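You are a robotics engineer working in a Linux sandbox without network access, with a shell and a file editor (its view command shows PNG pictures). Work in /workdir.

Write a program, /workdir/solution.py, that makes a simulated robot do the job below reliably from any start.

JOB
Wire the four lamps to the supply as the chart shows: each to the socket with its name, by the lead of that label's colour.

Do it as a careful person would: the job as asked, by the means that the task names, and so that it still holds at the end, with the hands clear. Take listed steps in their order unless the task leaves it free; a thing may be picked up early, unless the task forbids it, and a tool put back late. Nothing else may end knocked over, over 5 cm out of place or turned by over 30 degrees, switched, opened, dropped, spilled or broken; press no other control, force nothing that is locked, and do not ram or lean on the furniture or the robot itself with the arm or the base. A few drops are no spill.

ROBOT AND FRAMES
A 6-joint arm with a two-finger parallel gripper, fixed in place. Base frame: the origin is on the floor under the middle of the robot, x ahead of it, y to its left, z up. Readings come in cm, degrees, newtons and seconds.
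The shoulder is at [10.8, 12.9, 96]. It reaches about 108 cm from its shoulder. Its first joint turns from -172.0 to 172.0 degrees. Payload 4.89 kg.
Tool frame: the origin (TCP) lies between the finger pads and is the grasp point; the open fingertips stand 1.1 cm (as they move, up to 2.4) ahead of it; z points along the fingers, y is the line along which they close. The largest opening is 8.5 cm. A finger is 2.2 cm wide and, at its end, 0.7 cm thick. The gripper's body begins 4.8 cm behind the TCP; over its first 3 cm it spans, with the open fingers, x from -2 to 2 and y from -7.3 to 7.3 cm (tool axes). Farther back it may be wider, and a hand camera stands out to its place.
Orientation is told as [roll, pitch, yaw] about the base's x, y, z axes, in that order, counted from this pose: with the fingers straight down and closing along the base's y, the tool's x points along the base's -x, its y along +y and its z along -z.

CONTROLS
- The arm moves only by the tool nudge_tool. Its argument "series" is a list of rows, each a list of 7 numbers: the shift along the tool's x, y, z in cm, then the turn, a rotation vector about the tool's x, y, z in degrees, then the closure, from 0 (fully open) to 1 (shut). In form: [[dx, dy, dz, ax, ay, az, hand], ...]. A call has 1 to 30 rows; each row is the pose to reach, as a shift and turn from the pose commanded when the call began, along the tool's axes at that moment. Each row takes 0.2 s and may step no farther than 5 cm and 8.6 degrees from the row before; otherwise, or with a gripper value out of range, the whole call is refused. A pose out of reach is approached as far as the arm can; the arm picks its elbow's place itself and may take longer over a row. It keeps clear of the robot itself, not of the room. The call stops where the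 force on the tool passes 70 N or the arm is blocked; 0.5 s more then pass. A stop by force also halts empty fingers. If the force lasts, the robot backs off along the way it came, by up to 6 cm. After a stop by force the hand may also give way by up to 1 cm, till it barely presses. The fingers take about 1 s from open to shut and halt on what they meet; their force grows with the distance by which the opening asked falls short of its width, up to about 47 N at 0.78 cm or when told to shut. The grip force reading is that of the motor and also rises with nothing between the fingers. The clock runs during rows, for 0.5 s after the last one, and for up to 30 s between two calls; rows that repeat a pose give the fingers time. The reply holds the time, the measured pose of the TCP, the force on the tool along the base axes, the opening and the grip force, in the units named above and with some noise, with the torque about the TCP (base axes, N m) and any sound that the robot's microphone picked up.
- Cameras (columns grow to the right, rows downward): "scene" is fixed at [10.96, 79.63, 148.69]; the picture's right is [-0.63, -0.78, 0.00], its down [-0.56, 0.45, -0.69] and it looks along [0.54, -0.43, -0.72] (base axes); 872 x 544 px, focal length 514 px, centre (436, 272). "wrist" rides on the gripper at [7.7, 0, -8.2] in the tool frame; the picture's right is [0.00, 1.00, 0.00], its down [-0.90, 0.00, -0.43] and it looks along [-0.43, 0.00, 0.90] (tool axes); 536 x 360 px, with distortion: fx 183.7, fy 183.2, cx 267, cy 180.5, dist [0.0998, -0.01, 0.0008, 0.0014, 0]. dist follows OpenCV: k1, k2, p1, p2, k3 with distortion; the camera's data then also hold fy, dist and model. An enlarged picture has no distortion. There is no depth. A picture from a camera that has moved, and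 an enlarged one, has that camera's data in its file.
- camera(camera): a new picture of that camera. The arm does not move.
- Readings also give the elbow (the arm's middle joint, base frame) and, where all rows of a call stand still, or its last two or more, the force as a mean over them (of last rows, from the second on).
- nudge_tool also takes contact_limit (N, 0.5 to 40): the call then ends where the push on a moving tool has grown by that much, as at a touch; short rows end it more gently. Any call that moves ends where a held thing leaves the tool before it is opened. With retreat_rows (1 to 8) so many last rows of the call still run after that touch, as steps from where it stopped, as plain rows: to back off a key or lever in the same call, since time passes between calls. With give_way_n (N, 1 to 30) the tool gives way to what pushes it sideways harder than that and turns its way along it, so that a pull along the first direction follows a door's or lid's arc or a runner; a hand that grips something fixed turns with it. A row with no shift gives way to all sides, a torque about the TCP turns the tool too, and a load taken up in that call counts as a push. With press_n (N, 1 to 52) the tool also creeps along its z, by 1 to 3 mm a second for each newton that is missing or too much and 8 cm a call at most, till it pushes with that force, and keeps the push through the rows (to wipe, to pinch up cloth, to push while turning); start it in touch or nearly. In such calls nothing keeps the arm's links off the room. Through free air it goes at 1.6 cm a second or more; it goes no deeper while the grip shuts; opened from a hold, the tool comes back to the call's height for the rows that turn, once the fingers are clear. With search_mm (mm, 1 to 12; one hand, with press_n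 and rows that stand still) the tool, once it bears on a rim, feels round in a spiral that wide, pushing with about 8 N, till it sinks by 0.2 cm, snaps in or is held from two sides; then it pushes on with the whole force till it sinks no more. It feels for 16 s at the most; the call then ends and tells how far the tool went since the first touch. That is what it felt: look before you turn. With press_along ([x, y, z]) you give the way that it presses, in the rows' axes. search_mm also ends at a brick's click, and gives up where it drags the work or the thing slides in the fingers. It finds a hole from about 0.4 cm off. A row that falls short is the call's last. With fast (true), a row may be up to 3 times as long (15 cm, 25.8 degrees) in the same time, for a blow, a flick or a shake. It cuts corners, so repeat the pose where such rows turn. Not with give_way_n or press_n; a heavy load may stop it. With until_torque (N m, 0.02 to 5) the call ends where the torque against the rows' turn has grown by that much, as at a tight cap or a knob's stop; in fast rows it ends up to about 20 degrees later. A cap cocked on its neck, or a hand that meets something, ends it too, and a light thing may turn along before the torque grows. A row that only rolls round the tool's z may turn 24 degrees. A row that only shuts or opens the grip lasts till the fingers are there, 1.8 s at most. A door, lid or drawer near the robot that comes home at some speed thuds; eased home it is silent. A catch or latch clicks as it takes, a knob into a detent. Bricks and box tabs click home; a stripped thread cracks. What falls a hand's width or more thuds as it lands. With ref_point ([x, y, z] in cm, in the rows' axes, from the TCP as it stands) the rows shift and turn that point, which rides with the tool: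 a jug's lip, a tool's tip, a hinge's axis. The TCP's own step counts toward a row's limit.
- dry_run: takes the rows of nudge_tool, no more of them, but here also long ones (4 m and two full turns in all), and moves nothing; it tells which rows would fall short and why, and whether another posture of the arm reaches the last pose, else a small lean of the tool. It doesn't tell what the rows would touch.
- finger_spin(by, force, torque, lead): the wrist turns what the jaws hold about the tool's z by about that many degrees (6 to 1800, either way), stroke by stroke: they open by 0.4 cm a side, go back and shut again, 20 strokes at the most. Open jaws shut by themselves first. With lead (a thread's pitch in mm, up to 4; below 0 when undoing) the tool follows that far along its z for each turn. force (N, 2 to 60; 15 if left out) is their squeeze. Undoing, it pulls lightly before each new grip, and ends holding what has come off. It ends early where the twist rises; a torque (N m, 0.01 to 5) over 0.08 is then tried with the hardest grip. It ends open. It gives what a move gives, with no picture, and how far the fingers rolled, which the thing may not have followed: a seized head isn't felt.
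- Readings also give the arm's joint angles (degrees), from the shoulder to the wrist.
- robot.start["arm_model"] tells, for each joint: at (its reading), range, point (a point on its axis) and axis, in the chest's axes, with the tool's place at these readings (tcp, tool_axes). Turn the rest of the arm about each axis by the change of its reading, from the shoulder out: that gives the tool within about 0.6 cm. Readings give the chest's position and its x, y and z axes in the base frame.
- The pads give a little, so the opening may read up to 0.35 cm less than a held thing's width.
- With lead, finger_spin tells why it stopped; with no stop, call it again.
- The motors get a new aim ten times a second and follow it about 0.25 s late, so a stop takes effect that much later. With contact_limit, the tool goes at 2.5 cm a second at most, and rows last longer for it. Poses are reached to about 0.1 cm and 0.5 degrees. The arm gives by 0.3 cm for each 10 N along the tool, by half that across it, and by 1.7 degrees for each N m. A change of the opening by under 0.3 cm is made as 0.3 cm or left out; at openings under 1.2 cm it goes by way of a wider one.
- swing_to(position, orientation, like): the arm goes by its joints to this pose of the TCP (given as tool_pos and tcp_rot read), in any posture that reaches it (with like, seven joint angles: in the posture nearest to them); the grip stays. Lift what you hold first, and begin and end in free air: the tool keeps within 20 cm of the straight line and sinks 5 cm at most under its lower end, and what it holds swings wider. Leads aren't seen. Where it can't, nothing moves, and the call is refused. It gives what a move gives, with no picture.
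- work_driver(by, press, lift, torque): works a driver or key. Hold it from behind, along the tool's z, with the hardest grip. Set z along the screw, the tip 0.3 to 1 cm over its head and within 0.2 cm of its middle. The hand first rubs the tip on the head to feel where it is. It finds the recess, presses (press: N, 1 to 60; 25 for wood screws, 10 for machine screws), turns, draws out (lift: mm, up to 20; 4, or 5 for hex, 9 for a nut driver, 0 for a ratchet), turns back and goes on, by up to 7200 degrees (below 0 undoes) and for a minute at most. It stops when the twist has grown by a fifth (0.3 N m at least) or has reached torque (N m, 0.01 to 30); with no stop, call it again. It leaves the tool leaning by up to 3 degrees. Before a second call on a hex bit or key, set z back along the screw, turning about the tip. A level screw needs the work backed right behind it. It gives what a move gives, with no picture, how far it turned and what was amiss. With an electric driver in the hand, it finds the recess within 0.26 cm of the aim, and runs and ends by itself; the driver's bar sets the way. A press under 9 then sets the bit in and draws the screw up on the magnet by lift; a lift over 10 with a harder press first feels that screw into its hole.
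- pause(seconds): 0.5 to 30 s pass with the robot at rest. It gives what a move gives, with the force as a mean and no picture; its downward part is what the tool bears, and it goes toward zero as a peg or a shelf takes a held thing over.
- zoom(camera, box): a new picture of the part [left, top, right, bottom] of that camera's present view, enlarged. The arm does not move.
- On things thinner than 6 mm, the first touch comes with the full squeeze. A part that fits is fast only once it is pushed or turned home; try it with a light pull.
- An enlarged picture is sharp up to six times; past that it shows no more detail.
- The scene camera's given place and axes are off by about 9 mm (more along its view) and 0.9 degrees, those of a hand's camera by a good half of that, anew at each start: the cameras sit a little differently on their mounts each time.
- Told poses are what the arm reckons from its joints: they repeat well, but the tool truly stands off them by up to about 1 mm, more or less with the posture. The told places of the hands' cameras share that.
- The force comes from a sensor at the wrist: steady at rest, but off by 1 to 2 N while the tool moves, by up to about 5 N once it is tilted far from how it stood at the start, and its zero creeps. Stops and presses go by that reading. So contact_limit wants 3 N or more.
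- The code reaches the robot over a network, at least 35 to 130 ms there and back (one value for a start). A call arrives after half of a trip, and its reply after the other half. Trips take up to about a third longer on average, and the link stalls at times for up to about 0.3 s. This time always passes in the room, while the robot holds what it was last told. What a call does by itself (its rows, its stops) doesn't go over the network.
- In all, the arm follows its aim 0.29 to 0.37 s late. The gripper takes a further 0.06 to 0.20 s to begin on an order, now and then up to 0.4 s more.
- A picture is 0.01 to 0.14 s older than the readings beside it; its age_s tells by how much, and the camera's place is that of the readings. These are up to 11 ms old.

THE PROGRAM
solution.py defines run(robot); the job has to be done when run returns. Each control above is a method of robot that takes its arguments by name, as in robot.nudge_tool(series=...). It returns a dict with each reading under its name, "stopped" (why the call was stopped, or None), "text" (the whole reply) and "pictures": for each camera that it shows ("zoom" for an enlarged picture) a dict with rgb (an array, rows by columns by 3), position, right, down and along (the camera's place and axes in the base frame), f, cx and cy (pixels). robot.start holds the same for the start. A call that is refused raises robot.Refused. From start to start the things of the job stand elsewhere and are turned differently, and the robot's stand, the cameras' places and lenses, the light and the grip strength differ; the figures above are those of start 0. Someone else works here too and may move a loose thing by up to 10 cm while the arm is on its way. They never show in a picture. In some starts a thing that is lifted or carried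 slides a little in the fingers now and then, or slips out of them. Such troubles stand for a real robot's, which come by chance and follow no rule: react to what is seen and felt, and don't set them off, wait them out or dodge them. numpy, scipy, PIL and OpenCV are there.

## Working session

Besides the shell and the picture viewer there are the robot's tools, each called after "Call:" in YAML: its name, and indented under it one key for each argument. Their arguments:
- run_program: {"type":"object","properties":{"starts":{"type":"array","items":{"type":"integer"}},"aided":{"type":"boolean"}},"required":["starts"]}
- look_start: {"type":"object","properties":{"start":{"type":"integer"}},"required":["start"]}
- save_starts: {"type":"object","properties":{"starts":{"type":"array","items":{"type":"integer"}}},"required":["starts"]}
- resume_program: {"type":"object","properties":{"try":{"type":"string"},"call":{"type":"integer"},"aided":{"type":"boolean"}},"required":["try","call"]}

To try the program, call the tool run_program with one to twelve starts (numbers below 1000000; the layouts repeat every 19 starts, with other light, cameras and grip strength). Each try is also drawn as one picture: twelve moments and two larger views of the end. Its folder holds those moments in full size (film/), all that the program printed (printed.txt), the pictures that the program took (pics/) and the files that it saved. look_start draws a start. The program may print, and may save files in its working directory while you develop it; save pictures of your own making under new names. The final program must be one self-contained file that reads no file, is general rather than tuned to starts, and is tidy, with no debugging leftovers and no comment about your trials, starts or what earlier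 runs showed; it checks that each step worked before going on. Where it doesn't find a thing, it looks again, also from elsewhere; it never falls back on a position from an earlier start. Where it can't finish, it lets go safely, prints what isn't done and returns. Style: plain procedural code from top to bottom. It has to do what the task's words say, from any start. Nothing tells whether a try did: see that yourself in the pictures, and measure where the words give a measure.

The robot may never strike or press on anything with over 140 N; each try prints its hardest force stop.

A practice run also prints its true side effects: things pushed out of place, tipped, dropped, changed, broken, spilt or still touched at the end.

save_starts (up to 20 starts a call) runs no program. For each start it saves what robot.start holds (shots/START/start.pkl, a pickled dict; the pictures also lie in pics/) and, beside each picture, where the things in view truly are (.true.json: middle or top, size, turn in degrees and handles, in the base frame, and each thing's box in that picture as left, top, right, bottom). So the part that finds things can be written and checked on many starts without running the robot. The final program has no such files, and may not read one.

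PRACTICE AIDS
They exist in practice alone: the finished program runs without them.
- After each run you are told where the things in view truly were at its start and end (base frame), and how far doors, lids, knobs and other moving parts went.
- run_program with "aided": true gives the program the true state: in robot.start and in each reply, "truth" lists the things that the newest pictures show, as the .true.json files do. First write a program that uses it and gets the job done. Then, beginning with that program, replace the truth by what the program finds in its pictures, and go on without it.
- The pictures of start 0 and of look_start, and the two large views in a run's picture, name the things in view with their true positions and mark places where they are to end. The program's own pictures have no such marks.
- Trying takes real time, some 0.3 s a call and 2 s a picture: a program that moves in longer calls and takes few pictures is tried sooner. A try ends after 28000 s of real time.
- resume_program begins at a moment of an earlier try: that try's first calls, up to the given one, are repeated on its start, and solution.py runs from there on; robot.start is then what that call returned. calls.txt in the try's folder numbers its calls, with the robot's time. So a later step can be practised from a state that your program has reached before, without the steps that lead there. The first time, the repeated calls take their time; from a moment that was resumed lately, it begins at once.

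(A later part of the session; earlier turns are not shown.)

```bash
cd /workdir && cat src/d_arm.py src/e_find.py
```

```text
# ---------------------------------------------------------------- where the arm can go

def arm_plane(at, axes):
    """For tool poses: the line from the shoulder to the wrist, and the arm's level ways ahead and to its side."""
    wrist = at - HAND_LENGTH * axes[..., 2] - world["shoulder"]
    lean = np.arcsin(np.minimum(WRIST_SIDE / np.linalg.norm(wrist[..., :2], axis=-1), 1))
    bearing = azimuth(wrist) - np.degrees(lean)
    return wrist, heading(bearing), heading(bearing + 90)


def posture(at, axes):
    """For tool poses: the line from the shoulder to the forearm's end, the last joint's angle,
    and the line from the shoulder to the bend between forearm and wrist."""
    x, z = axes[..., 0], axes[..., 2]
    wrist, _, side = arm_plane(at, axes)
    out = unit(np.cross(z, side))
    roll = np.degrees(np.arctan2(np.sum(np.cross(x, out) * z, -1), -np.sum(out * x, -1)))
    return wrist - WRIST_DROP * out - WRIST_SIDE * side, roll, wrist - WRIST_DROP * out


def shortfall(at, axes, spare=0.0):
    """The level shift that brings tool poses within the arm's span and clear of its own stand and upper arm."""
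    arm, ahead = posture(at, axes)[0], arm_plane(at, axes)[1]
    distance, height = np.sum(arm * ahead, -1), arm[..., 2]
    least = np.maximum(np.sqrt(np.maximum(FOREARM ** 2 - (UPPER_ARM - height) ** 2, 0)) - 7.4, 16.3) + spare
    most = np.sqrt(np.maximum((SPAN - spare) ** 2 - height ** 2, 0))
    return ahead * (np.clip(distance, least, most) - distance)[..., None]


def reachable(at, axes, spare=0.0):
    wrist_bend = angle_between(axes[..., 2], arm_plane(at, axes)[2])
    return (~shortfall(at, axes, spare).any(-1) & (np.abs(posture(at, axes)[1]) < 166)
            & (wrist_bend > 25) & (wrist_bend < 145) & (axes[..., 2, 2] < -0.3))


def first_reachable(poses, spare=0.0):
    return next((pose for pose in poses if reachable(*pose, spare)), None)


def within_reach(at, axes, spare=-0.3):
    for _ in range(5):
        at = at + np.clip(shortfall(at, axes, spare), -4, 4)
    return at


def hand_balls(opening):
    """The hand as balls in the tool frame: x, y, z and radius. The first twelve are the fingertips."""
    gap, tip = opening / 2, TIP - 0.03 * max(opening - 2, 0) ** 2
    balls = [[x, side * (gap + y), tip, 0] for side in (-1, 1) for x in (-PAD, 0, PAD) for y in (0, 0.7)]
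    for back, out, half in ((0.8, 0.7, PAD), (1.6, 0.9, PAD), (2.4, 1.5, PAD), (3.7, 2.0, 1.4), (5.2, 3.2, 1.9)):
        balls += [[x, side * (gap + y), tip - back, 0.1] for side in (-1, 1) for x in (-half, half) for y in (0, out)]
    balls += [[x, y, z, 1.3] for x in (-1, 1) for y, z in ((-5.4, -5.2), (5.4, -5.2), (-4.5, -7.5), (4.5, -7.5))]
    balls += [[0, 0, -6.5, 2.4], [0, 0, -10.5, 4.3], [0, 0, -14, 4.3], [0, 0, -18, 4.6], [0, 0, -HAND_LENGTH, 7.5]]
    balls += [[-4.6, y, z, 1.4] for y in (-1.3, 1.3) for z in (-10.3, -12.3)]
    balls += [[*EYE, 2.0], [5.2, 0, -10, 1.8]]
    return np.array(balls)


def solids():
    """What stands on the bench, as boxes: a strip, and the box's middle and half size in its axes."""
    boxes = []
    for name, strip in world["strips"].items():
        for half, front, back, height in STRIPS[name]["parts"]:
            boxes.append((strip, [0, (front + back) / 2, height / 2 - STRIPS[name]["height"]],
                          [half, (back - front) / 2, height / 2]))
    for name, colour in world["seated"]:
        strip = world["strips"][name]
        u, v = place_in_row(name, strip, colour), STRIPS[name]["reach"]
        boxes += [(strip, [u, v, BODY[2]], BODY), (strip, [u, v, 3.4], [0.4, 0.4, 0.9])]
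    return boxes


def outside(local, half):
    """How far points, told from the middle of a box, are outside it."""
    out = np.abs(local) - half
    return np.linalg.norm(np.maximum(out, 0), axis=-1) + np.minimum(out.max(-1), 0)


def room_at(points):
    """How far points are from the strips, the seated plugs and the place of the chart behind the lamps."""
    local = {id(strip): (points - strip["middle"]) @ turned(UP * strip["yaw"]) for strip in world["strips"].values()}
    u, v, height = np.moveaxis(local[id(world["strips"]["lamp"])] + UP * STRIPS["lamp"]["height"], -1, 0)
    room = np.maximum.reduce([np.abs(u) - 33, (14 + 0.25 * height - v) * 0.97, height - 28])
    for strip, middle, half in solids():
        room = np.minimum(room, outside(local[id(strip)] - middle, half))
    return room


def room_from_cords(points):
    """The same, also from the space in which the cords of seated plugs arch."""
    if not world["seated"]:
        return room_at(points)
    return np.minimum(room_at(points), outside(in_board(points) - [0, 8, 0], [17, 12, 24]))


def clearances(at, axes, opening, load=(), room=room_at):
    """For tool poses: the hand's least distance from what stands on the bench, and from the bench."""
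    balls = np.vstack([hand_balls(opening), *load])
    points = np.concatenate([at[..., None, :] + balls[:, :3] @ np.swapaxes(axes, -1, -2),
                             world["shoulder"] + np.stack(posture(at, axes)[::2], -2)], -2)
    radii = np.r_[balls[:, 3], 7, 7]
    return (room(points) - radii).min(-1), (points[..., 2] - radii).min(-1) - world["bench"]


def straight(start, end, count=40):
    """Poses along a straight line, within reach, the last joint turning the way that its range allows."""
    k = np.linspace(0, 1, count)[:, None]
    at = start[0] + k * (end[0] - start[0])
    if turn_between(start[1], end[1]) < 10:
        axes = turned(k * Rotation.from_matrix(end[1] @ start[1].T).as_rotvec(degrees=True)) @ start[1]
    else:
        swing = unit(np.cross(start[1][:, 2], end[1][:, 2])) * angle_between(start[1][:, 2], end[1][:, 2])
        axes = turned(k * swing) @ start[1]
        roll = posture(*start)[1] * (1 - k[:, 0]) + posture(*end)[1] * k[:, 0]
        axes = axes @ turned(np.outer(roll - posture(within_reach(at, axes), axes)[1], UP))
    detour = within_reach(at, axes) - at
    return at + detour - (1 - k) * detour[0] - k * detour[-1], axes


def raised(pose, z):
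    """That pose at least that high, shifted along the arm if it would be out of reach."""
    return within_reach(np.r_[pose[0][:2], max(z, pose[0][2])], pose[1]), pose[1]


def upright(pose):
    """That pose with the fingers swung to point straight down."""
    z = pose[1][:, 2]
    return pose[0], turned(unit(np.cross(z, -UP)) * angle_between(z, -UP)) @ pose[1]


# ---------------------------------------------------------------- moving and looking

def tool():
    """The tool's pose, in the frame of the hand camera's told places."""
    reply = world["reply"]
    axes = Rotation.from_euler("xyz", reply["tcp_rot"], degrees=True).as_matrix() @ np.diag([-1.0, 1.0, -1.0])
    return np.array(reply["tool_pos"]) + world["offset"], axes


def send(robot, rows, **options):
    closure = float(np.clip(1 - world["opening"] / STROKE, 0, 1))
    world["reply"] = robot.nudge_tool(series=[[*map(float, row), closure] for row in rows], **options)
    world["heard"] += str(world["reply"].get("heard", ""))
    world["popped"] |= "pop" in world["heard"]
    return world["reply"]


def force():
    return np.array(world["reply"].get("mean force", world["reply"]["contact_force"]), float)


def set_jaws(robot, opening):
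    world["opening"] = opening
    return send(robot, [np.zeros(6)])["grip_width"]


def step(robot, shift, holds=2):
    """Shift the commanded pose by a little, in base axes, and let it settle."""
    return send(robot, [np.r_[shift @ tool()[1], 0, 0, 0]] * (1 + holds))


def follow(robot, poses, pace=4.6, holds=1, **options):
    """Go straight from pose to pose, at most pace cm a row. False if the hand is stopped or falls short."""
    legs = [straight(a, b) for a, b in zip([tool()] + poses, poses)]
    at, axes = (np.concatenate(part) for part in zip(*legs))
    effort = np.maximum(np.linalg.norm(np.diff(at, axis=0), axis=1) / pace, turn_between(axes[1:], axes[:-1]) / 8)
    effort = np.r_[0, np.cumsum(effort + 1e-6)]
    marks = np.linspace(0, effort[-1], int(effort[-1]) + 2)[1:]
    at = np.column_stack([np.interp(marks, effort, part) for part in at.T])
    axes = Slerp(effort, Rotation.from_matrix(axes))(marks).as_matrix()
    for first in range(0, len(at), 26):
        here, frame = tool() if first == 0 else (at[first - 1], axes[first - 1])
        rows = np.column_stack([(at[first:first + 26] - here) @ frame,
                                Rotation.from_matrix(frame.T @ axes[first:first + 26]).as_rotvec(degrees=True)])
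        last = first + len(rows) - 1
        if send(robot, list(rows) + [rows[-1]] * (holds * (last == len(at) - 1)), **options)["stopped"]:
            return False
        if np.linalg.norm(tool()[0] - at[last]) > 1.2 or turn_between(tool()[1], axes[last]) > 5:
            return False
    return True


def way_over(goal, height, load=(), via=()):
    """Poses that rise, cross at least that high over the bench, clear of all that stands there, and come down.
    The empty hand also keeps over the cords."""
    room = room_at if load else room_from_cords
    for z in world["bench"] + np.arange(height, 42, 2.0):
        poses = [raised(pose, z) for pose in (tool(), *via, goal)]
        at, axes = (np.concatenate(part) for part in zip(*[straight(a, b, 20) for a, b in zip(poses, poses[1:])]))
        if np.min(clearances(at, axes, max(world["opening"], 2), load, room)) > 1.0:
            break
    return poses + [goal]


def travel(robot, goal):
    """Take the empty hand to that pose. If it doesn't get there, set it upright and go by way of the board's middle."""
    if follow(robot, way_over(goal, 17)):
        return True
    follow(robot, [raised(upright(tool()), world["bench"] + 30)], contact_limit=12)
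    return follow(robot, way_over(goal, 30, via=[(on_board(0, 0, 30), tool_axes(facing_robot(), 0))]), contact_limit=12)


def enlarged(robot, camera, box):
    return view_of(robot.zoom(camera=camera, box=[float(edge) for edge in box])["pictures"]["zoom"])


def look(robot, points, mounted=True):
    """A picture by the hand camera, enlarged so that it just holds the points."""
    at, axes = compose(tool(), (EYE, EYE_AXES))
    lens = remounted({**world["lens"], "at": at, "axes": axes}, world["mount"])
    pixels, size = project(lens, points).reshape(-1, 2), np.array(lens["rgb"].shape[1::-1])
    extent = size * np.clip(np.max((np.ptp(pixels, axis=0) + 2) / size), 1 / 6, 0.9)
    corner = np.clip((pixels.min(0) + pixels.max(0) - extent) / 2, 0, size - extent)
    view = enlarged(robot, "wrist", [*corner, *(corner + extent)])
    view["tool"] = compose((view["at"], view["axes"]), inverse((EYE, EYE_AXES)))
    world["offset"] = view["tool"][0] - world["reply"]["tool_pos"]
    return remounted(view, world["mount"]) if mounted else view


def camera_at(place, head, slant):
    axes = tool_axes(head, slant)
    return place - axes @ EYE, axes


def looking_at(target, distance, head, slant):
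    return camera_at(target - distance * tool_axes(head, slant) @ EYE_AXES[:, 2], head, slant)


def viewpoint(target, outward_by, sideways_by):
    """A tool pose from which the camera sees the target, offset from it as seen from the robot, or None."""
    out = unit((target - world["shoulder"]) * [1, 1, 0])
    for ahead, height in product(outward_by - np.arange(0, 40, 3.0), (27, 32, 37)):
        place = target + ahead * out + sideways_by * np.cross(UP, out) + height * UP
        pose = camera_at(place, azimuth(-out), np.clip(15 + np.degrees(np.arctan2(ahead, height)), -35, 25))
        if reachable(*pose, 0.5) and clearances(*pose, STROKE, (), room_from_cords)[0] > 1.5:
            return pose
    return None


# ---------------------------------------------------------------- finding the strips and the plugs

def adopt_strips(strips):
    supply = strips["supply"]
    origin = strip_point(supply, 0.0, STRIPS["supply"]["reach"], -STRIPS["supply"]["height"])
    world.update(strips=strips, board=turned(UP * supply["yaw"]), origin=origin, bench=origin[2])


def on_board(u, v, height=0.0):
    """A point told from the bench under the middle of the supply's sockets."""
    return world["origin"] + np.stack(np.broadcast_arrays(u, v, height), -1) @ world["board"].T


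def in_board(points):
    return (points - world["origin"]) @ world["board"]


def facing_robot():
    return world["strips"]["supply"]["yaw"] - 90


def all_labels():
    return np.vstack([label_corners(name, strip, colour) for name, strip in world["strips"].items() for colour in HUES])


def rough_strips(robot):
    """Guesses at the strips, from parts of the scene picture and then from the hand camera's sweep."""
    size = np.array(robot.start["pictures"]["scene"]["rgb"].shape[1::-1])
    for x, y in [(0.5, 0.5), (0.5, 0.65), (0.5, 0.35), *product((0.3, 0.7), (0.25, 0.5, 0.75))]:
        yield find_strips(enlarged(robot, "scene", [*size * [x - 0.25, y - 0.25], *size * [x + 0.25, y + 0.25]]))
    height = robot.start["tool_pos"][2] + 8
    for bearing in (30, 0, 60, -30, -60):
        place = np.r_[world["shoulder"][:2], height] + 55 * heading(bearing)
        follow(robot, [raised(tool(), height), (place, tool_axes(bearing + 180, 10))])
        yield find_strips(look(robot, tool()[0] + 15 * CORNERS * [1, 1, 0] - 25 * UP))


def find_board(robot):
    """Find both strips, look at them from several sides, and fit them and the camera's mount."""
    for strips in rough_strips(robot):
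        if strips is None:
            continue
        adopt_strips(strips)
        above = first_reachable((looking_at(on_board(0, 11, 3), 34, facing_robot(), slant)
                                 for slant in range(20, -30, -10)), 1.0)
        if above is None:
            continue
        above = raised(above, robot.start["tool_pos"][2])
        follow(robot, [raised(tool(), above[0][2]), above])
        strips = find_strips(look(robot, on_board(np.array([-24, 24]), np.array([-9, 16]), 4)))
        if strips is None:
            continue
        adopt_strips(strips)
        views, labels = [], all_labels()
        for turn, slant, distance in ((0, 25, 30), (75, 0, 27), (0, -12, 27), (-75, 0, 27), (0, 38, 25)):
            pose = first_reachable(looking_at(on_board(0, 5, 4), distance, facing_robot() + turn, slant - less)
                                   for less in range(0, 32, 4))
            if pose and follow(robot, [pose], holds=3):
                views.append(look(robot, labels + 0.2 * (labels - labels.mean(0)), False))
        if len(views) > 3 and calibrate(views) < 0.5:
            adopt_strips(world["strips"])
            return True
        world["mount"] = np.zeros(6)
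    return False


def survey(robot, colour, attempt):
    """Look over the bench. Gives the places of that colour's loose plugs, and notes what lies about."""
    u, v = np.meshgrid(np.arange(-60, 60, 0.125), np.arange(-18, 30, 0.125))
    grid = on_board(u, v, BODY[1])
    over = (0, -20, 20)[attempt % 3]
    pose = first_reachable((camera_at(on_board(over, -2 - back, 45), facing_robot(), 5 - back)
                            for back in range(0, 30, 3)), 0.5)
    if not (pose and travel(robot, pose)):
        return []
    wanted, coloured = np.zeros(u.shape, np.uint8), np.zeros(u.shape, np.uint8)
    for left, right in ((-60, over), (over, 60)):
        view = look(robot, on_board(np.array([left - 2, right + 2] * 2), np.array([-16, -16, 22, 22])))
        pixels, half = project(view, grid).astype(np.float32), (u >= left) & (u < right)
        for chart, mask in ((wanted, loose_mask(view, colour)), (coloured, layer(view, "any") > 0.25)):
            chart[half] = cv2.remap(mask.astype(np.float32), pixels, None, cv2.INTER_LINEAR)[half] > 0.5
    bodies = broad_parts(wanted, coloured, 8, 1.15 if attempt < 3 else 0.85)
    world["lying"] = grid[::4, ::4][(cv2.dilate(coloured & ~wanted | bodies, disc(3)) > 0)[::4, ::4]]
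    spots = [middle for middle, hull in patches(bodies, 1.2 * 64) if cv2.contourArea(hull.astype(np.float32)) < 24 * 64]
    places = [on_board(u[0, 0] + x / 8, v[0, 0] + y / 8, BODY[1]) for x, y in spots]
    return sorted(places, key=lambda place: np.linalg.norm((in_board(place) - [0, -6, 0]) * [1, 1.3, 0]))


def study(robot, colour, near):
    """Look at a plug from three sides. Gives its pose or None, and the spots beside it that other plugs take up."""
    poses = [viewpoint(near, ahead, aside) for ahead, aside in ((4, -16), (-18, 0), (4, 16))]
    poses = [pose for pose in poses if pose is not None]
    if poses and np.linalg.norm(poses[-1][0] - tool()[0]) < np.linalg.norm(poses[0][0] - tool()[0]):
        poses.reverse()
    views = [look(robot, near + CORNERS * [4.5, 4.5, 2] + UP) for pose in poses if travel(robot, pose)]
    plug = plug_in(views, colour, near)
    return plug, plug and neighbours(views, plug)
```

```bash
cd /workdir && cat src/f_plan.py src/g_work.py
```

```text
# ---------------------------------------------------------------- choosing grasps and places

def seated_pose(name, colour, way=1):
    along = way * heading(world["strips"][name]["yaw"])
    return socket_of(name, colour) + BODY[2] * UP, np.column_stack([along, np.cross(-UP, along), -UP])


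def anchor_of(colour):
    """The socket in which one end of that lead is seated, or None."""
    return next((socket_of(name, colour) for name in STRIPS if (name, colour) in world["seated"]), None)


def way_in(name, colour, held, tail):
    """Which way round a plug, held so in the tool, can go into its socket; None if neither.
    The camera has to see the label, and is best kept away from tail, where the cord runs to."""
    ways = []
    for way in (1, -1):
        at, axes = compose(seated_pose(name, colour, way), inverse(held))
        camera_side = unit(axes @ EYE * [1, 1, 0])
        if camera_side @ world["board"][:, 1] < 0.5 and reachable(at, axes) and reachable(at + 6 * UP, axes):
            room, height = clearances(at + 0.45 * UP, axes, 2 * BODY[0])
            if room > 0.2 and height > 1:
                ways.append((camera_side @ (tail - at), way))
    return min(ways)[1] if ways else None


def hand_on(middle, nose, top, half_height, slant):
    """Tool poses that take plugs from their top side, the fingers slanted toward the nose and the pads
    ending short of the body's front."""
    sin, cos = np.sin(np.radians(slant))[..., None], np.cos(np.radians(slant))[..., None]
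    x, z = nose * cos + top * sin, nose * sin - top * cos
    tip = middle + nose * (BODY[2] - 0.3 - PAD * cos) + top * (PAD * np.abs(sin) - half_height - 0.3)
    return tip - TIP * z, np.stack([x, np.cross(z, x), z], -1)


def grasps(plug, slants, flips):
    """The grasps of a plug that the arm reaches and that have room, the best first."""
    side, sign, yaw, roll, slant, flip, play = np.array(list(product(
        (0, 1), (1, -1), (0, -12, 12), (0, -15, 15, -30, 30), slants, flips, (1.6, 0.7)))).T
    side = side.astype(int)
    own_top = sign[:, None] * np.eye(3)[1 - side]
    settled = plug[1] @ turned(yaw[:, None] * own_top) @ turned(np.outer(roll, UP))
    top = np.einsum("nij,nj->ni", settled, own_top)
    at, axes = hand_on(plug[0], settled[..., 2], top, BODY[1 - side, None], slant)
    axes[..., :2] *= flip[:, None, None]
    low = np.clip(placed(plug, np.vstack([CORNERS * BODY, PLUG_TIP + CORNERS * NOSE * [1, 1, 0]]))[:, 2].min()
                  - world["bench"], -0.15, 0.05)
    cost = (np.abs(yaw) / 10 + np.abs(roll) / 14 + np.abs(slant - slants[0]) / 12 + 0.5 * side
            + 1.2 * (flip < 0) + 1.0 * (play < 1))
    found = []
    for width, spare in product(2 * BODY[:2], (1.6, 0.7)):
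        pick = np.flatnonzero((2 * BODY[side] == width) & (play == spare) & reachable(at + 3.5 * UP, axes))
        if spare < 1:
            pick = pick[np.abs(yaw[pick]) + np.abs(roll[pick]) < 16]
        lift = np.maximum(low + 0.13 - clearances(at[pick], axes[pick], width + spare)[1], 0)
        lift /= np.maximum(top[pick, 2], 0.05)
        there = at[pick] + lift[:, None] * top[pick]
        room = np.min([clearances(there + rise * UP, axes[pick], width + spare)[0] for rise in (0, 1.5, 3.5)], 0)
        for i, place, up, free in zip(pick, there, lift, room):
            if up < 0.8 and free > 0.08:
                pose = place, axes[i]
                found.append({"cost": cost[i] + 4 * max(up - 0.45, 0) + 3 * max(0.6 - free, 0), "tool": pose,
                              "held": compose(inverse(pose), (plug[0], settled[i])), "top": own_top[i],
                              "width": width, "opening": width + spare})
    return sorted(found, key=lambda grasp: grasp["cost"])


def choose_grasp(name, colour, plug, failed, moves):
    """The best grasp unlike those that failed: one fit to plug in with, else one to move the plug with.
    The more often the plug has been moved, the less slant will do."""
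    def fresh(grasp):
        return all(np.linalg.norm(grasp["tool"][0] - at) > 1.5 or turn_between(grasp["tool"][1], axes) > 10
                   for at, axes in failed)

    for grasp in grasps(plug, SLANTS[:3 + (moves > 0) + (moves > 2)], (1,))[:60]:
        if grasp["cost"] < 4 and fresh(grasp) and way_in(name, colour, grasp["held"], plug[0]):
            return {**grasp, "fit": True}
    return next(({**grasp, "fit": False} for grasp in grasps(plug, (10, -10, -25, 30, 50), (1, -1)) if fresh(grasp)),
                None)


def awkwardness(middle, nose, half_height):
    """For plugs lying so: 0 if there is room to take them with the best slant, and more for less slant."""
    cost = np.full(len(middle), 6.0)
    for slant, penalty in ((SLANTS[3], 3), (SLANTS[2], 1), (SLANTS[0], 0)):
        at, axes = hand_on(middle + 0.45 * UP, nose, UP, half_height, np.full(len(middle), slant))
        room, height = clearances(at, axes, 3.4)
        cost[reachable(at + 3.5 * UP, axes, 1.0) & (room > 0.3) & (height > -0.5)] = penalty
    return cost


def resting_place(colour, grasp, tried, farthest):
    """The tool pose that lays a held plug on free bench near where it lay, fit to be taken with slanted fingers,
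    or None. A seated cord keeps the plug within farthest of its socket and springs it round to point away."""
    plug, anchor = compose(grasp["tool"], grasp["held"]), anchor_of(colour)
    u, v, turn = np.array(list(product(np.arange(-39, 40, 1.5), np.arange(-11, 6, 2.0), range(-120, 121, 15)))).T
    half_height = abs(grasp["top"] @ BODY)
    middle, nose = on_board(u, v, half_height), heading(facing_robot() + turn)
    cost = np.linalg.norm(middle - plug[0], axis=1) / 12 + np.maximum(-9 - v, 0) / 4
    if anchor is None:
        cost += angle_between(nose, (middle - plug[0] + 15 * plug[1][:, 2]) * [1, 1, 0]) / 25
        settled, lying = middle - 1.2 * nose, turn
    else:
        pull = (middle - anchor) * [1, 1, 0]
        distance, bearing = np.linalg.norm(pull, axis=1), (azimuth(pull) - facing_robot() + 180) % 360 - 180
        cost += np.abs(0.6 * bearing - turn) / 12 + np.maximum(27 - distance, 0) / 4 + 99 * (distance > farthest)
        settled, lying = middle, 0.8 * bearing
    for place in tried:
        cost += 1.5 * (np.linalg.norm(middle - place, axis=1) < 3)
    if len(world["lying"]):
        cost += np.maximum(4 - cKDTree(world["lying"]).query(middle)[0], 0)
    own = np.column_stack([np.cross(grasp["top"], UP), grasp["top"], UP])
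    axes = np.stack([np.cross(UP, nose), np.broadcast_to(UP, nose.shape), nose], -1) @ own.T @ grasp["held"][1].T
    at = middle - axes @ grasp["held"][0]
    good = np.flatnonzero(reachable(at + 3 * UP, axes) & (room_at(middle) > 3.5) & (cost < 50))
    good = good[np.argsort(cost[good])[:1200]]
    room, height = clearances(at[good], axes[good], 3.4)
    good = good[(room > 1.0) & (height > -1.0)]
    if not len(good):
        return None
    for off in (-12, 0, 12):
        cost[good] += 0.5 * awkwardness(settled[good], heading(facing_robot() + lying[good] + off), half_height)
    best = good[np.argmin(cost[good])]
    return at[best] + UP * max(0.1 - clearances(at[best], axes[best], 2.0)[1], 0), axes[best]


# ---------------------------------------------------------------- handling a plug

def around(plug, size):
    return plug[0] + size * np.vstack([np.eye(3), -np.eye(3)])


def holding():
    return world["opening"] == 0 and 2 * BODY[1] - 0.25 < world["reply"]["grip_width"] < 2.5


def note_faces(grasp):
    """Note by which faces the jaws hold the plug, which may have rolled. False if they hold it by its edges."""
    width, other = world["reply"]["grip_width"] + 0.04, 2 * (BODY[0] + BODY[1]) - grasp["width"]
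    if abs(width - other) < 0.14:
        quarter = turned(90 * UP).round()
        grasp.update(width=other, held=(grasp["held"][0], grasp["held"][1] @ quarter), top=grasp["top"] @ quarter)
    return abs(width - grasp["width"]) < 0.14


def let_go(robot, opening):
    """Open the jaws and draw the hand out backward."""
    set_jaws(robot, opening)
    here = tool()
    follow(robot, [raised(shifted(here, 6 * unit(UP - here[1][:, 2])), 0)], 2.0, contact_limit=6)


def draw_out(robot, plug, taken):
    """Pinch a hemmed-in plug by its nose or its sleeve, and draw it away from its neighbours or else ahead.
    Gives its new place, or None if there is no room for that."""
    nose_free = not np.any((taken[:, 0] > 1.4) & (np.abs(taken[:, 1]) < 1.5))
    shifts = [(1, -3.5 * side) for side in np.sign(blocking(taken)[:1, 1])] + [(5, 0)]
    for end, shift, turn in product((1, -1) if nose_free else (-1,), shifts @ level_axes(plug), (0, 180)):
        pinch = plug[0] + end * (BODY[2] + PAD + 0.2) * plug[1][:, 2]
        over = max(pinch[2] - 0.8 - world["bench"], 0)
        pinch[2] = world["bench"] + 0.2 + over + TIP
        at = pinch + np.array([3 * UP, 0 * UP, 0.4 * UP, shift + 0.4 * UP, shift - over * UP])
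        axes = np.array([tool_axes(azimuth(plug[1][:, 2]) + turn, 0)] * len(at))
        if reachable(at, axes).all() and clearances(at, axes, 1.8)[0][:-1].min() > 0.05:
            poses, world["opening"] = list(zip(at, axes)), 1.8
            if travel(robot, poses[0]):
                follow(robot, poses[1:2], 0.5, contact_limit=6)
                set_jaws(robot, 0)
                follow(robot, poses[2:], 1.0, contact_limit=10)
                let_go(robot, 1.8)
            return plug[0] + shift
    return None


def take(robot, colour, plug, grasp):
    """Close the jaws on the plug, following it if it gives way. False if they don't get it."""
    goal, world["opening"] = grasp["tool"], grasp["opening"]
    if not travel(robot, shifted(goal, 3.5 * UP)):
        return False
    for height in (3.5, 0):
        slack = (0.6, 0.6, 0.08, 1, 1, 12) if abs(plug[1][2, 2]) < 0.1 else (0.6, 0.6, 0.32, 4, 4, 12)
        now, borne = fit_plug([look(robot, around(plug, 3.4))], colour, plug, slack, (0.6, 0.4, 0.2, 0.1, 0.06))
        if likeness(borne) < 0.4:
            if height:
                return False
            break
        moved = compose(now, compose(inverse(plug), goal))
        moved = shifted(moved, UP * max(clearances(*goal, 2)[1].clip(max=0.13) - clearances(*moved, 2)[1], 0))
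        if not height and np.linalg.norm(moved[0] - goal[0]) < 0.15:
            break
        if clearances(*moved, grasp["opening"])[0] < 0 or not reachable(*moved, -0.8):
            return False
        goal, plug = moved, now
        if not follow(robot, [shifted(goal, 0.6 * height * UP), goal], 0.5, contact_limit=8):
            if tool()[0][2] > goal[0][2] + 0.6:
                return False
    set_jaws(robot, 0)
    return holding()


def load_of(grasp):
    """The held plug as balls in the tool frame."""
    return [np.r_[placed(grasp["held"], UP * along), 1.0] for along in (0, 1.4)]


def carry(robot, grasp, goal, height, via=()):
    """Take the held plug gently to a tool pose, by a higher way if something holds it back."""
    return any(holding() and follow(robot, way_over(goal, height + extra, load_of(grasp), via), 2.5, contact_limit=12)
               for extra in (0, 6, 12))


def put_down(robot, colour, grasp, tried):
    """Lay the held plug where it is better to take; nearer to its other end if the cord holds it back,
    and at the worst right under the hand. Gives the place."""
    for share in (0.84, 0.72, 0.6):
        goal = resting_place(colour, grasp, tried, share * CORD) or grasp["tool"]
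        if carry(robot, grasp, shifted(goal, 1.5 * UP), 6):
            break
    else:
        goal = shifted(tool(), -UP * clearances(*tool(), 2.0, load_of(grasp))[1])
    follow(robot, [goal], 0.4, contact_limit=5)
    place = compose(tool(), grasp["held"])[0]
    let_go(robot, max(grasp["width"], world["reply"]["grip_width"]) + 1.6)
    return place


def line_up(robot, plug, held, back):
    """Bring the held plug's tip to its place in that pose. The joints stick in small moves, so a miss is
    made good by backing off that far, with a little twist, and coming in afresh. False if the hand is held back."""
    if not follow(robot, [compose(plug, inverse(held))], 1.0, holds=2):
        return False
    for share in (0.5, 0.8, 0.5, 0.4, 0.3, 0.3):
        miss = placed(compose(tool(), held), PLUG_TIP) - placed(plug, PLUG_TIP)
        if np.linalg.norm(miss[:2]) < 0.04:
            break
        send(robot, [np.r_[(k * back - share * miss) @ tool()[1], [2 * k] * 3] for k in (1, 1, 0, 0, 0)])
    return True


def press(robot, seat, held):
    """Push the plug down, giving way sideways, till it snaps, bears on the rim or takes the full force.
    After a snap push it to the bottom; then ease off. Gives whether it snapped, and how far it stands over its seat."""
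    step(robot, np.zeros(3), 1)
    rest, aim, world["heard"] = force(), tool()[0], ""
    shift = -UP * max(compose(tool(), held)[0][2] - seat[0][2] - 0.75, 0.25)
    for _ in range(16):
        step(robot, shift)
        aim, felt = aim + shift, force() - rest
        proud = compose(tool(), held)[0][2] - seat[0][2]
        if "snap" in world["heard"] or felt[2] > (8 if proud > 0.75 else 20 if proud > 0.65 else 50) or proud < -0.4:
            break
        shift = np.r_[np.clip(0.012 * felt[:2], -0.08, 0.08), -0.3 if felt[2] < 15 else -0.45]
    for _ in range(2):
        if "snap" in world["heard"] and force()[2] - rest[2] < 40:
            step(robot, -0.3 * UP)
            aim = aim - 0.3 * UP
    step(robot, (tool()[0] - aim) * [0.3, 0.3, 1] - 0.03 * UP, 1)
    return "snap" in world["heard"], proud


def check_hold(robot, colour, grasp):
    """Look at the held plug and note how it lies in the hand. Gives the picture, or None if it isn't seen there."""
    if not (holding() and note_faces(grasp)):
        return None
    view = look(robot, placed(compose(tool(), grasp["held"]), CORNERS * [1.0, 0.4, 3.0]))
    held, borne = pose_in_hand(view, colour, grasp["held"])
    if borne < 1.7:
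        return None
    grasp["held"] = held
    return view


def take_aim(robot, name, colour, grasp, seat, aside):
    """Set the plug's tip down beside its socket. One picture then shows both on the same level, which tells how
    far off the tip is. Corrects the hold, and gives the seat as seen."""
    follow(robot, [compose(shifted(seat, aside + 1.3 * UP), inverse(grasp["held"]))], 1.0)
    step(robot, np.zeros(3), 1)
    rest, aim = force(), tool()[0]
    for drop in (0.4, 0.13, 0.13, 0.13):
        step(robot, -drop * UP)
        aim, touching = aim - drop * UP, force()[2] - rest[2] > 2.5
        if touching:
            break
    view = check_hold(robot, colour, grasp)
    hole = socket_seen(view, name, colour) if view else None
    seat = socket_of(name, colour) + BODY[2] * UP, seat[1]
    if hole is not None:
        plug = compose(view["tool"], grasp["held"])
        edge = placed(plug, held_edges(grasp["held"], colour)["tip"][0].mean(0) + ROUND[1] * UP)
        sunk, sight = hole[2] - placed(plug, PLUG_TIP)[2], unit(edge - view["at"])
        if sight[2] < -0.17:
            seat = hole + BODY[2] * UP, seat[1]
            if touching and abs(sunk) < 0.25:
                grasp["held"] = compose(inverse(view["tool"]), shifted(plug, sight * sunk / sight[2]))
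    step(robot, (tool()[0][2] - aim[2] + 0.5) * UP, 0)
    return seat


def gate(name, colour, pose):
    """For a pose at a socket, that pose in front of the supply from which the hand comes in between the cords.
    None for the inner lamps, which are reached from above."""
    u, v, _ = in_board(socket_of(name, colour))
    if name == "lamp" and abs(u) < STRIPS["lamp"]["pitch"]:
        return None
    return shifted(pose, world["board"] @ [4 * np.sign(u) * (name == "lamp"), -7 - v, 0])


def bring_over(robot, name, colour, grasp, seat):
    """Carry the held plug over its socket, passing in front of the supply so that the cord stays off the camera."""
    here, over = tool(), compose(shifted(seat, 3.5 * UP), inverse(grasp["held"]))
    entry = gate(name, colour, over)
    if entry is None:
        return carry(robot, grasp, over, 26 if any(key == "supply" for key, _ in world["seated"]) else 14)
    swing = azimuth(here[1][:, 1]) - azimuth(over[1][:, 1])
    front = on_board(np.clip(in_board(here[0])[0], -18, 18), -8, 0), turned(UP * swing) @ over[1]
    return carry(robot, grasp, over, 11 if name == "supply" else 14, [front, entry])


def edge_along(robot, poses, limit):
    """Go from pose to pose. False if on one leg something twice holds the hand back by that force."""
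    return all(any(follow(robot, [pose], contact_limit=limit) for _ in range(2)) for pose in poses)


def come_clear(robot, name, colour):
    """Draw the empty hand back and up till no cord can hang on it. If one does, turn the camera to the middle
    of the board and back away from under the cord."""
    here, top = tool(), world["bench"] + 30
    out = gate(name, colour, here) or raised(here, top - 20)
    if edge_along(robot, [out, raised(out, top - 14), raised(upright(out), top)], 4):
        return
    outward_side = np.sign(in_board(here[0])[0])
    for side, limit in ((outward_side, 4), (-outward_side, 4), (outward_side, 10)):
        axes = tool_axes(facing_robot() - 90 * side, -30)
        follow(robot, [(on_board(in_board(here[0])[0], 4, 17), axes)], contact_limit=8)
        out = raised((on_board(24 * side, 4, 17), axes), 0)
        if edge_along(robot, [out, raised(upright(out), top)], limit):
            return


def back_out(robot, name, colour):
    """Take the held plug away from its socket by the way it came."""
    above = raised(tool(), world["bench"] + (11 if name == "supply" else 14))
    way_back = gate(name, colour, above) or raised(above, world["bench"] + 22)
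    follow(robot, [above, raised(way_back, 0)], 2.0, contact_limit=10)


def plug_in_socket(robot, name, colour, grasp):
    """Carry the held plug over its socket and push it home. False if it is still in the hand, or lost."""
    tail = grasp["tool"][0] if anchor_of(colour) is None else anchor_of(colour)
    way = way_in(name, colour, grasp["held"], tail)
    if way is None or not bring_over(robot, name, colour, grasp, seated_pose(name, colour, way)):
        return False
    seat, width, side = seated_pose(name, colour, way), grasp["width"], unit(tool()[1][:, 1] * [1, 1, 0])
    side = side * np.sign(side @ world["board"] @ [0.5 * np.sign(in_board(seat[0])[0]), -1, 0])
    aside = (width / 2 + 0.65) * side
    for along, across in SEARCH:
        follow(robot, [compose(shifted(seat, aside + 1.9 * UP), inverse(grasp["held"]))], 1.0, holds=2)
        check_hold(robot, colour, grasp)
        if not holding() or grasp["width"] != width or way_in(name, colour, grasp["held"], tail) != way:
            break
        seat = take_aim(robot, name, colour, grasp, seat, aside)
        offered = shifted(seat, along * np.cross(side, UP) + across * side + 1.35 * UP)
        if not line_up(robot, offered, grasp["held"], 1.2 * (side + unit(tool()[1] @ EYE * [1, 1, 0]) + UP)):
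            break
        snapped, proud = press(robot, seat, grasp["held"])
        if not snapped and proud < 0.65:
            set_jaws(robot, grasp["width"] + 0.5)
            step(robot, 0.4 * UP, 0)
            set_jaws(robot, 0)
            grasp["held"] = compose(inverse(tool()), shifted(seat, proud * UP))
            snapped, proud = press(robot, seat, grasp["held"])
        if snapped:
            world["seated"].add((name, colour))
            let_go(robot, grasp["width"] + 1.4)
            come_clear(robot, name, colour)
            return True
        step(robot, (1.6 - proud) * UP, 0)
    back_out(robot, name, colour)
    return False


# ---------------------------------------------------------------- the job

def seat_under(colour, plug):
    """The strip in whose socket a plug in that pose sits home, or None."""
    for name in STRIPS:
        off = plug[0] - seated_pose(name, colour)[0]
        if np.linalg.norm(off[:2]) < 0.35 and off[2] < 0.25 and plug[1][2, 2] < -0.98:
            return name
    return None


def inspect(robot):
    """Look at the seated plugs, from up to three sides, and strike off those that are not seen to be home."""
    doubted, world["popped"], world["heard"] = set(world["seated"]), False, ""
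    for turn in (0, 35, -35):
        pose = first_reachable(looking_at(on_board(0, 12.5, 5), 40, facing_robot() + turn, slant)
                               for slant in (-20, -15, -10, -5))
        if doubted and pose and travel(robot, pose):
            for name, colour in sorted(doubted):
                seat = seated_pose(name, colour)
                view = look(robot, around(seat, 3.5))
                plug, borne = fit_plug([view], colour, seat, (0.1, 0.1, 0.4, 1, 1, 1), (0.4, 0.2, 0.1, 0.06))
                if borne["body"] > 0.5 and seat_under(colour, plug):
                    doubted.remove((name, colour))
    world["seated"] -= doubted


def pick_plug(robot, name, colour, places, failed, moves):
    """Study the places till one holds a loose plug with a grasp, and give both. If there is only a hemmed-in plug,
    draw it out and look at it anew."""
    hemmed = None
    for place in places[:4]:
        plug, taken = study(robot, colour, place)
        if plug and seat_under(colour, plug):
            world["seated"].add((seat_under(colour, plug), colour))
        elif plug:
            grasp = None if len(blocking(taken)) else choose_grasp(name, colour, plug, failed, moves)
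            if grasp:
                return plug, grasp
            hemmed = plug, taken
    if hemmed is None:
        return None, None
    place = draw_out(robot, *hemmed)
    plug = hemmed[0] if place is None else study(robot, colour, place)[0]
    return plug, plug and choose_grasp(name, colour, plug, failed, moves)


def connect(robot, name, colour):
    """Get a loose plug of that colour into that socket, in several attempts."""
    near, failed, tried, misses = None, [], [], 0
    for _ in range(10):
        places, near = survey(robot, colour, misses) if near is None else [near], None
        plug, grasp = pick_plug(robot, name, colour, places, failed, len(tried))
        if (name, colour) in world["seated"]:
            return
        if not grasp:
            misses += 1
            continue
        if not take(robot, colour, plug, grasp):
            failed.append(grasp["tool"])
            let_go(robot, grasp["opening"])
            near = plug[0]
            continue
        follow(robot, [raised(shifted(tool(), 2.5 * UP), 0)], 1.5)
        if note_faces(grasp) and grasp["fit"] and check_hold(robot, colour, grasp):
            if plug_in_socket(robot, name, colour, grasp):
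                return
        if holding():
            near = put_down(robot, colour, grasp, tried)
            tried.append(near)
        else:
            let_go(robot, grasp["opening"])


def open_sockets():
    """The sockets still to fill. The hand reaches the inner lamps over the supply, so they come first;
    the outer lamps are reached round the supply's ends."""
    order = world["strips"]["lamp"]["order"]
    inner, outer = (order[2], order[1]), (order[0], order[3])
    sockets = list(product(("lamp", "supply"), inner))
    sockets += [(name, colour) for colour in outer for name in ("supply", "lamp")]
    return [socket for socket in sockets if socket not in world["seated"]]


def wire_up(robot):
    """Fill every socket, look over the work, and go over what has come loose."""
    tries = {}
    while True:
        waiting = [socket for socket in open_sockets() if tries.get(socket, 0) < 3]
        if not waiting:
            return
        socket = min(waiting, key=lambda socket: tries.get(socket, 0) > 1)
        tries[socket] = tries.get(socket, 0) + 1
        try:
            connect(robot, *socket)
        except robot.Refused as refusal:
            print(f"The robot refused a call: {refusal}")
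            if holding():
                follow(robot, [shifted(tool(), -UP * clearances(*tool(), 2.0)[1])], 1.0, contact_limit=5)
            let_go(robot, 3.5)
        if world["popped"] or len(waiting) == 1:
            inspect(robot)


def run(robot):
    world.update(reply=robot.start, offset=np.zeros(3), mount=np.zeros(6), opening=STROKE, heard="", popped=False,
                 seated=set(), lens=view_of(robot.start["pictures"]["wrist"]),
                 shoulder=np.add(robot.start["chest position"], robot.start["arm_model"]["point"][0]))
    if find_board(robot):
        wire_up(robot)
    else:
        print("The supply and the lamps were not found.")
    for colour, name in product(HUES, STRIPS):
        if (name, colour) not in world["seated"]:
            print(f"Not done: the {colour} lead is not in its {name} socket.")
```

```bash
cd /workdir && cat dev/build.py dev/hooks.py dev/sum.sh dev/lg.sh dev/pics.py dev/mk.py dev/hist.py; ls dev; ls runs/027_start17 | head -50
```

```text
import glob, sys
s=''.join(open(f).read() for f in sorted(glob.glob('/workdir/src/*.py')))
if 'final' not in sys.argv:
    s+=open('/workdir/dev/hooks.py').read()
    for f in sys.argv[1:]: s+=open(f).read()
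compile(s,'s','exec'); open('/workdir/solution.py','w').write(s); print(len(s.splitlines()),'lines')


# ================= development only =================
import pickle as _pk, time as _tm
np.set_printoptions(precision=2, suppress=True, linewidth=200)
_D = {'calls': 0, 'n': 0, 'depth': 0, 'truth': None}
class _Proxy:
    def __init__(s, r): s._r = r; s.start = r.start; s.Refused = r.Refused
    def __getattr__(s, k):
        f = getattr(s._r, k)
        def g(**kw):
            r = f(**kw); _D['calls'] += 1
            if r.get('truth') is not None: _D['truth'] = r['truth']
            if r.get('stopped') or r.get('heard'): _say('  !', k, r.get('stopped'), r.get('heard'), 'F', r.get('contact_force'), 'w', r.get('grip_width'), 'at', _uv(np.array(r['tool_pos'])) if 'origin' in world else '')
            return r
        return g
_let_go = let_go
def let_go(robot, opening):
    _let_go(robot, opening)
    robot.zoom(camera='scene', box=_box(robot))
def _box(robot):
    if 'scene' not in robot.start['pictures']: return [200., 100., 700., 412.]
    c = project(view_of(robot.start['pictures']['scene']), on_board(0, 4, 10)); c = np.clip(c, [200, 125], [671, 418])
    return [float(x) for x in (c[0] - 200, c[1] - 125, c[0] + 200, c[1] + 125)]
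def _say(*a): print(f"[{_D['calls']:4d} {world.get('reply', {}).get('t', 0):6.1f}]", *a)
def _uv(p): return ((p - world['origin']) @ world['board']).round(2)
def _plug(p):
    n = p[1][:, 2] @ world['board']
    return f"{_uv(p[0])} head {(azimuth(n) + 270) % 360 - 180:.0f} down {-np.degrees(np.arcsin(n[2])):.0f} roll {np.degrees(np.arctan2(abs(p[1][2, 0]), abs(p[1][2, 1]))):.0f}"
def _held(h):
    n = h[1][:, 2]; a = np.degrees(np.arctan2(n[2], n[0]))
    gap = BODY[2] - max((np.array([s * PAD, 0, TIP]) - h[0]) @ n for s in (1, -1))
    return f"{h[0].round(3)} a {a:.1f} yaw {np.degrees(np.arcsin(n[1])):.1f} gap {gap:.2f}"
def _strip(a):
    if isinstance(a, dict) and 'rgb' in a: return {k: v for k, v in a.items() if k not in ('rgb', 'maps')}
    if isinstance(a, (list, tuple)): return type(a)(_strip(b) for b in a)
    return None if isinstance(a, _Proxy) else a
def _state(): return {k: (_strip(v) if k != 'reply' else {a: b for a, b in v.items() if a != 'pictures'}) for k, v in world.items()}
def _wrap(name, after=None, save=False, before=None):
    f = globals()[name]
    def g(*a):
        if before: _say(name, before(*a))
        blob = _pk.dumps((_strip(a), _state())) if save else None
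        t = _tm.process_time(); r = f(*a); t = _tm.process_time() - t
        if save:
            with open(f"d{_D['calls']:04d}_{name}.pkl", 'wb') as o: o.write(blob)
        if after: _say(name, '->', after(r, *a), f'({t:.1f}s)' if t > 1 else '')
        return r
    globals()[name] = g
_enlarged = enlarged
def enlarged(robot, camera, box):
    v = _enlarged(robot, camera, box); v['id'] = _D['calls']; return v
def _truth(colour, p):
    T = [t for t in (_D['truth'] or []) if t['name'] == colour + ' plug']
    if not T: return ''
    t = min(T, key=lambda t: np.linalg.norm(t['centre'] - p[0]))
    return f" | err {(p[0] - t['centre']) @ world['board']} tilt {t.get('tilt')}"
_fit = fit_plug
def fit_plug(views, colour, plug, *a, **k):
    r = _fit(views, colour, plug, *a, **k)
    _D['fit'] = r[1]
    if len(views) == 1:
        _say('    fit', views[0].get('id'), 'moved', (r[0][0] - plug[0]) @ world['board'], f"{turn_between(r[0][1], plug[1]):.1f}deg", np.array(list(r[1].values())), _truth(colour, r[0]))
        with open(f"d{_D['calls']:04d}_fit.pkl", 'wb') as o: _pk.dump((_strip((views, colour, plug, a, k, r)), _state()), o)
    return r
_step = step
def step(robot, shift, holds=2):
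    r = _step(robot, shift, holds)
    _say('      step', shift @ world['board'], 'at', _uv(tool()[0]), 'F', force() @ world['board'], r['grip_width']); return r
_wrap('calibrate', lambda r, *a: f"{r:.2f} {world['mount']} {[(s['middle'], round(s['yaw'], 2)) for s in world['strips'].values()]}", True)
_wrap('survey', lambda r, *a: [_uv(p)[:2].round(1).tolist() for p in r])
_wrap('plug_in', lambda r, v, c, n: r and _plug(r) + _truth(c, r), True)
_wrap('draw_out', lambda r, _, p, t: f"APART {r if r is None else _uv(r)} {len(t)}")
_wrap('choose_grasp', lambda r, *a: r and f"fit {r['fit']} cost {r['cost']:.1f} w {r['width']} open {r['opening']:.1f} held {_held(r['held'])}", True)
_wrap('take', lambda r, *a: f"{r} width {world['reply']['grip_width']}")
_wrap('pose_in_hand', lambda r, v, c, h: f"{_held(r[0])} borne {r[1]:.1f} est tilt {angle_between(compose(v['tool'], r[0])[1][:, 2], -UP):.1f}" + _truth(c, compose(v['tool'], r[0])), True)
_wrap('resting_place', lambda r, c, g, *a: r and _plug(compose(r, g['held'])), True)
_wrap('socket_seen', lambda r, v, n, c: None if r is None else (r - socket_of(n, c)) @ world['board'], True)
_wrap('take_aim', lambda r, _, n, c, g, *a: _held(g['held']) + f" tip {(placed(g['held'], PLUG_TIP)).round(3)}")
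_wrap('bring_over', lambda r, *a: f"{r} at {_uv(tool()[0])}")
_follow = follow
def follow(robot, poses, *a, **k):
    r = _follow(robot, poses, *a, **k)
    if not r and 'origin' in world and not world['reply'].get('stopped'): _say('  ! fell short', _uv(tool()[0]), 'for', _uv(poses[-1][0]), f"{turn_between(tool()[1], poses[-1][1]):.1f}", world['reply']['joint angles'])
    return r
_wrap('come_clear', lambda r, *a: f"at {_uv(tool()[0])}")
_wrap('inspect', lambda r, *a: f"open {open_sockets()}", True)
_wrap('line_up', lambda r, _, p, h, n: f"err {(placed(compose(tool(), h), 2.3 * UP) - placed(p, 2.3 * UP)) @ world['board']} {turn_between(compose(tool(), h)[1], p[1]):.1f}")
_wrap('press', lambda r, *a: f"{r[0]} {r[1]:.2f}")
_wrap('connect', lambda r, _, n, c: f"======= {n} {c} {(n, c) in world['seated']}", True, lambda _, n, c: f"======= {n} {c}")
_run = run
def run(robot):
    _run(_Proxy(robot))
    print('\n' * 1900 + 'END open: ' + str(open_sockets() if 'strips' in world else None))
#!/bin/bash
for r in "$@"; do echo "== $r"; grep "connect ->\|press -> False\|  ! \|inspect\|APART\|resting_place\|choose_grasp\|take -> False\|plug_in -> None\|survey -> \[\]\|socket_seen -> None\|bring_over -> False\|Not done\|refused\|Traceback" runs/$r/printed.txt | sed 's/stopped in row/row/; s/the force on the tool changed by as much as was asked; the commanded pose now lies on the row.s line, as far along as the tool got/LIMIT/; s/choose_grasp -> //; s/held \[[^]]*\]//; s/gap 0.30//; s/connect -> =======/=/; s/nudge_tool //; s/ open [0-9.]*  */ /; s/ yaw -\?0.0//; s/resting_place -> /rest /; s/down -\?0 roll 0//; s/([0-9.]*s)//' | grep -v "None snap" | cut -c1-125 | awk '{sub(/ +[0-9.]+\]/,"]"); printf "%s", $0; if ($0 ~ /\] = |inspect|Not done/) printf "\n"; else printf " "}' | tr -s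 ' '; done
#!/bin/bash
# usage: lg.sh run from to [pattern to drop]
awk -v a=$2 -v b=$3 '{n=substr($0,2,4)+0; if(n>=a&&n<=b) print}' runs/$1/printed.txt | grep -v "${4:-  step }" | sed 's/stopped in row/row/; s/the force on the tool changed by as much as was asked; the commanded pose now lies on the row.s line, as far along as the tool got/LIMIT/' | cut -c1-170
import sys,glob
sys.path.insert(0,'/workdir/dev')
from grid import grid
import cv2
def pic(run,call):
    fs=sorted(glob.glob(f'runs/{run}/pics/*_zoom.png'),key=lambda f:int(f.split('/')[-1].split('_')[0]))
    z=[int(l.split()[0]) for l in open(f'runs/{run}/calls.txt') if l.split()[-1]=='zoom']
    k=min(range(len(z)),key=lambda i:abs(z[i]-call)); im=cv2.imread(fs[k])[:,:,::-1].copy()
    cv2.putText(im,f'{run[4:]}:{z[k]}',(6,24),0,0.8,(255,255,0),2); return im
if __name__=='__main__':
    run=None; ims=[]
    for s in sys.argv[3:]:
        if ':' in s: run,s=s.split(':')
        ims.append(pic(run,int(s)))
    grid(ims,int(sys.argv[1]),'dev/v.png',int(sys.argv[2]))
# usage: mk.py state.pkl body.py  -> builds an experiment that starts from that state
import pickle,sys,subprocess
st=pickle.load(open(sys.argv[1],'rb'))[1]; st.pop('reply')
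head='''

def run(robot):
    robot = _Proxy(robot)
    world.update(_pk.loads(%r))
    world['lens']['rgb'] = np.zeros((360, 536, 3)); world['reply'] = robot.start
'''%pickle.dumps(st)
open('/tmp/exp.py','w').write(head+''.join('    '+l for l in open(sys.argv[2])))
subprocess.run(['python3','/workdir/dev/build.py','/tmp/exp.py'])
import pickle,glob,sys,numpy as np
np.set_printoptions(precision=2,suppress=True,linewidth=200)
last={}
for f in sorted(glob.glob(f'runs/{sys.argv[1]}/d*.pkl')):
    a,st=pickle.load(open(f,'rb'))
    if 'origin' not in st: continue
    for t in st['reply'].get('truth') or []:
        if t['name'].endswith('plug') and t['tilt']<12:
            p=(np.array(t['centre'])-st['origin'])@st['board']; key=(t['name'],round(p[0]/1.0),round(p[1]/6))
            val=(t['centre'][2],t['tilt'])
            if t['centre'][2]<79.9 and last.get(key)!=val: print(f.split('/')[-1][:6],key,val)
            last[key]=val
aimtab.py
build.py
cal0.pkl
cal1.py
cal2.py
cal3.py
draw.py
e1.py
e10.py
e11.py
e12.py
e2.py
e3.py
e4.py
e5.py
e6.py
e7.py
e8.py
e9.py
grid.py
hist.py
holes.py
holes2.py
hooks.py
layouts.pkl
lg.sh
lib0.py
load.py
m0.png
m1.png
m2.png
m3.png
m4.png
mk.py
mont.py
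one.py
pics.py
reach.py
rest.py
restmap.py
src_bak1
src_bak2
src_bak3
sub.py
sum.sh
t.py
t1.py
t2.py
tr.py
v.png
world_011_start0.pkl
world_011_start19.pkl
calls.txt
d0013_calibrate.pkl
d0022_choose_grasp.pkl
d0022_plug_in.pkl
d0024_fit.pkl
d0026_fit.pkl
d0028_resting_place.pkl
d0039_choose_grasp.pkl
d0039_plug_in.pkl
d0041_fit.pkl
d0043_fit.pkl
d0046_pose_in_hand.pkl
d0049_pose_in_hand.pkl
d0054_pose_in_hand.pkl
d0054_socket_seen.pkl
d0074_connect.pkl
d0081_choose_grasp.pkl
d0081_plug_in.pkl
d0083_fit.pkl
d0085_fit.pkl
d0087_resting_place.pkl
d0096_choose_grasp.pkl
d0096_plug_in.pkl
d0098_fit.pkl
d0100_fit.pkl
d0103_pose_in_hand.pkl
d0106_pose_in_hand.pkl
d0111_pose_in_hand.pkl
d0111_socket_seen.pkl
d0130_connect.pkl
d0139_choose_grasp.pkl
d0139_plug_in.pkl
d0141_fit.pkl
d0143_fit.pkl
d0146_pose_in_hand.pkl
d0149_pose_in_hand.pkl
d0153_pose_in_hand.pkl
d0153_socket_seen.pkl
d0170_connect.pkl
d0177_choose_grasp.pkl
d0177_plug_in.pkl
d0179_fit.pkl
d0181_fit.pkl
d0183_resting_place.pkl
d0194_choose_grasp.pkl
d0194_plug_in.pkl
d0196_fit.pkl
d0198_fit.pkl
d0201_pose_in_hand.pkl
d0204_pose_in_hand.pkl
```

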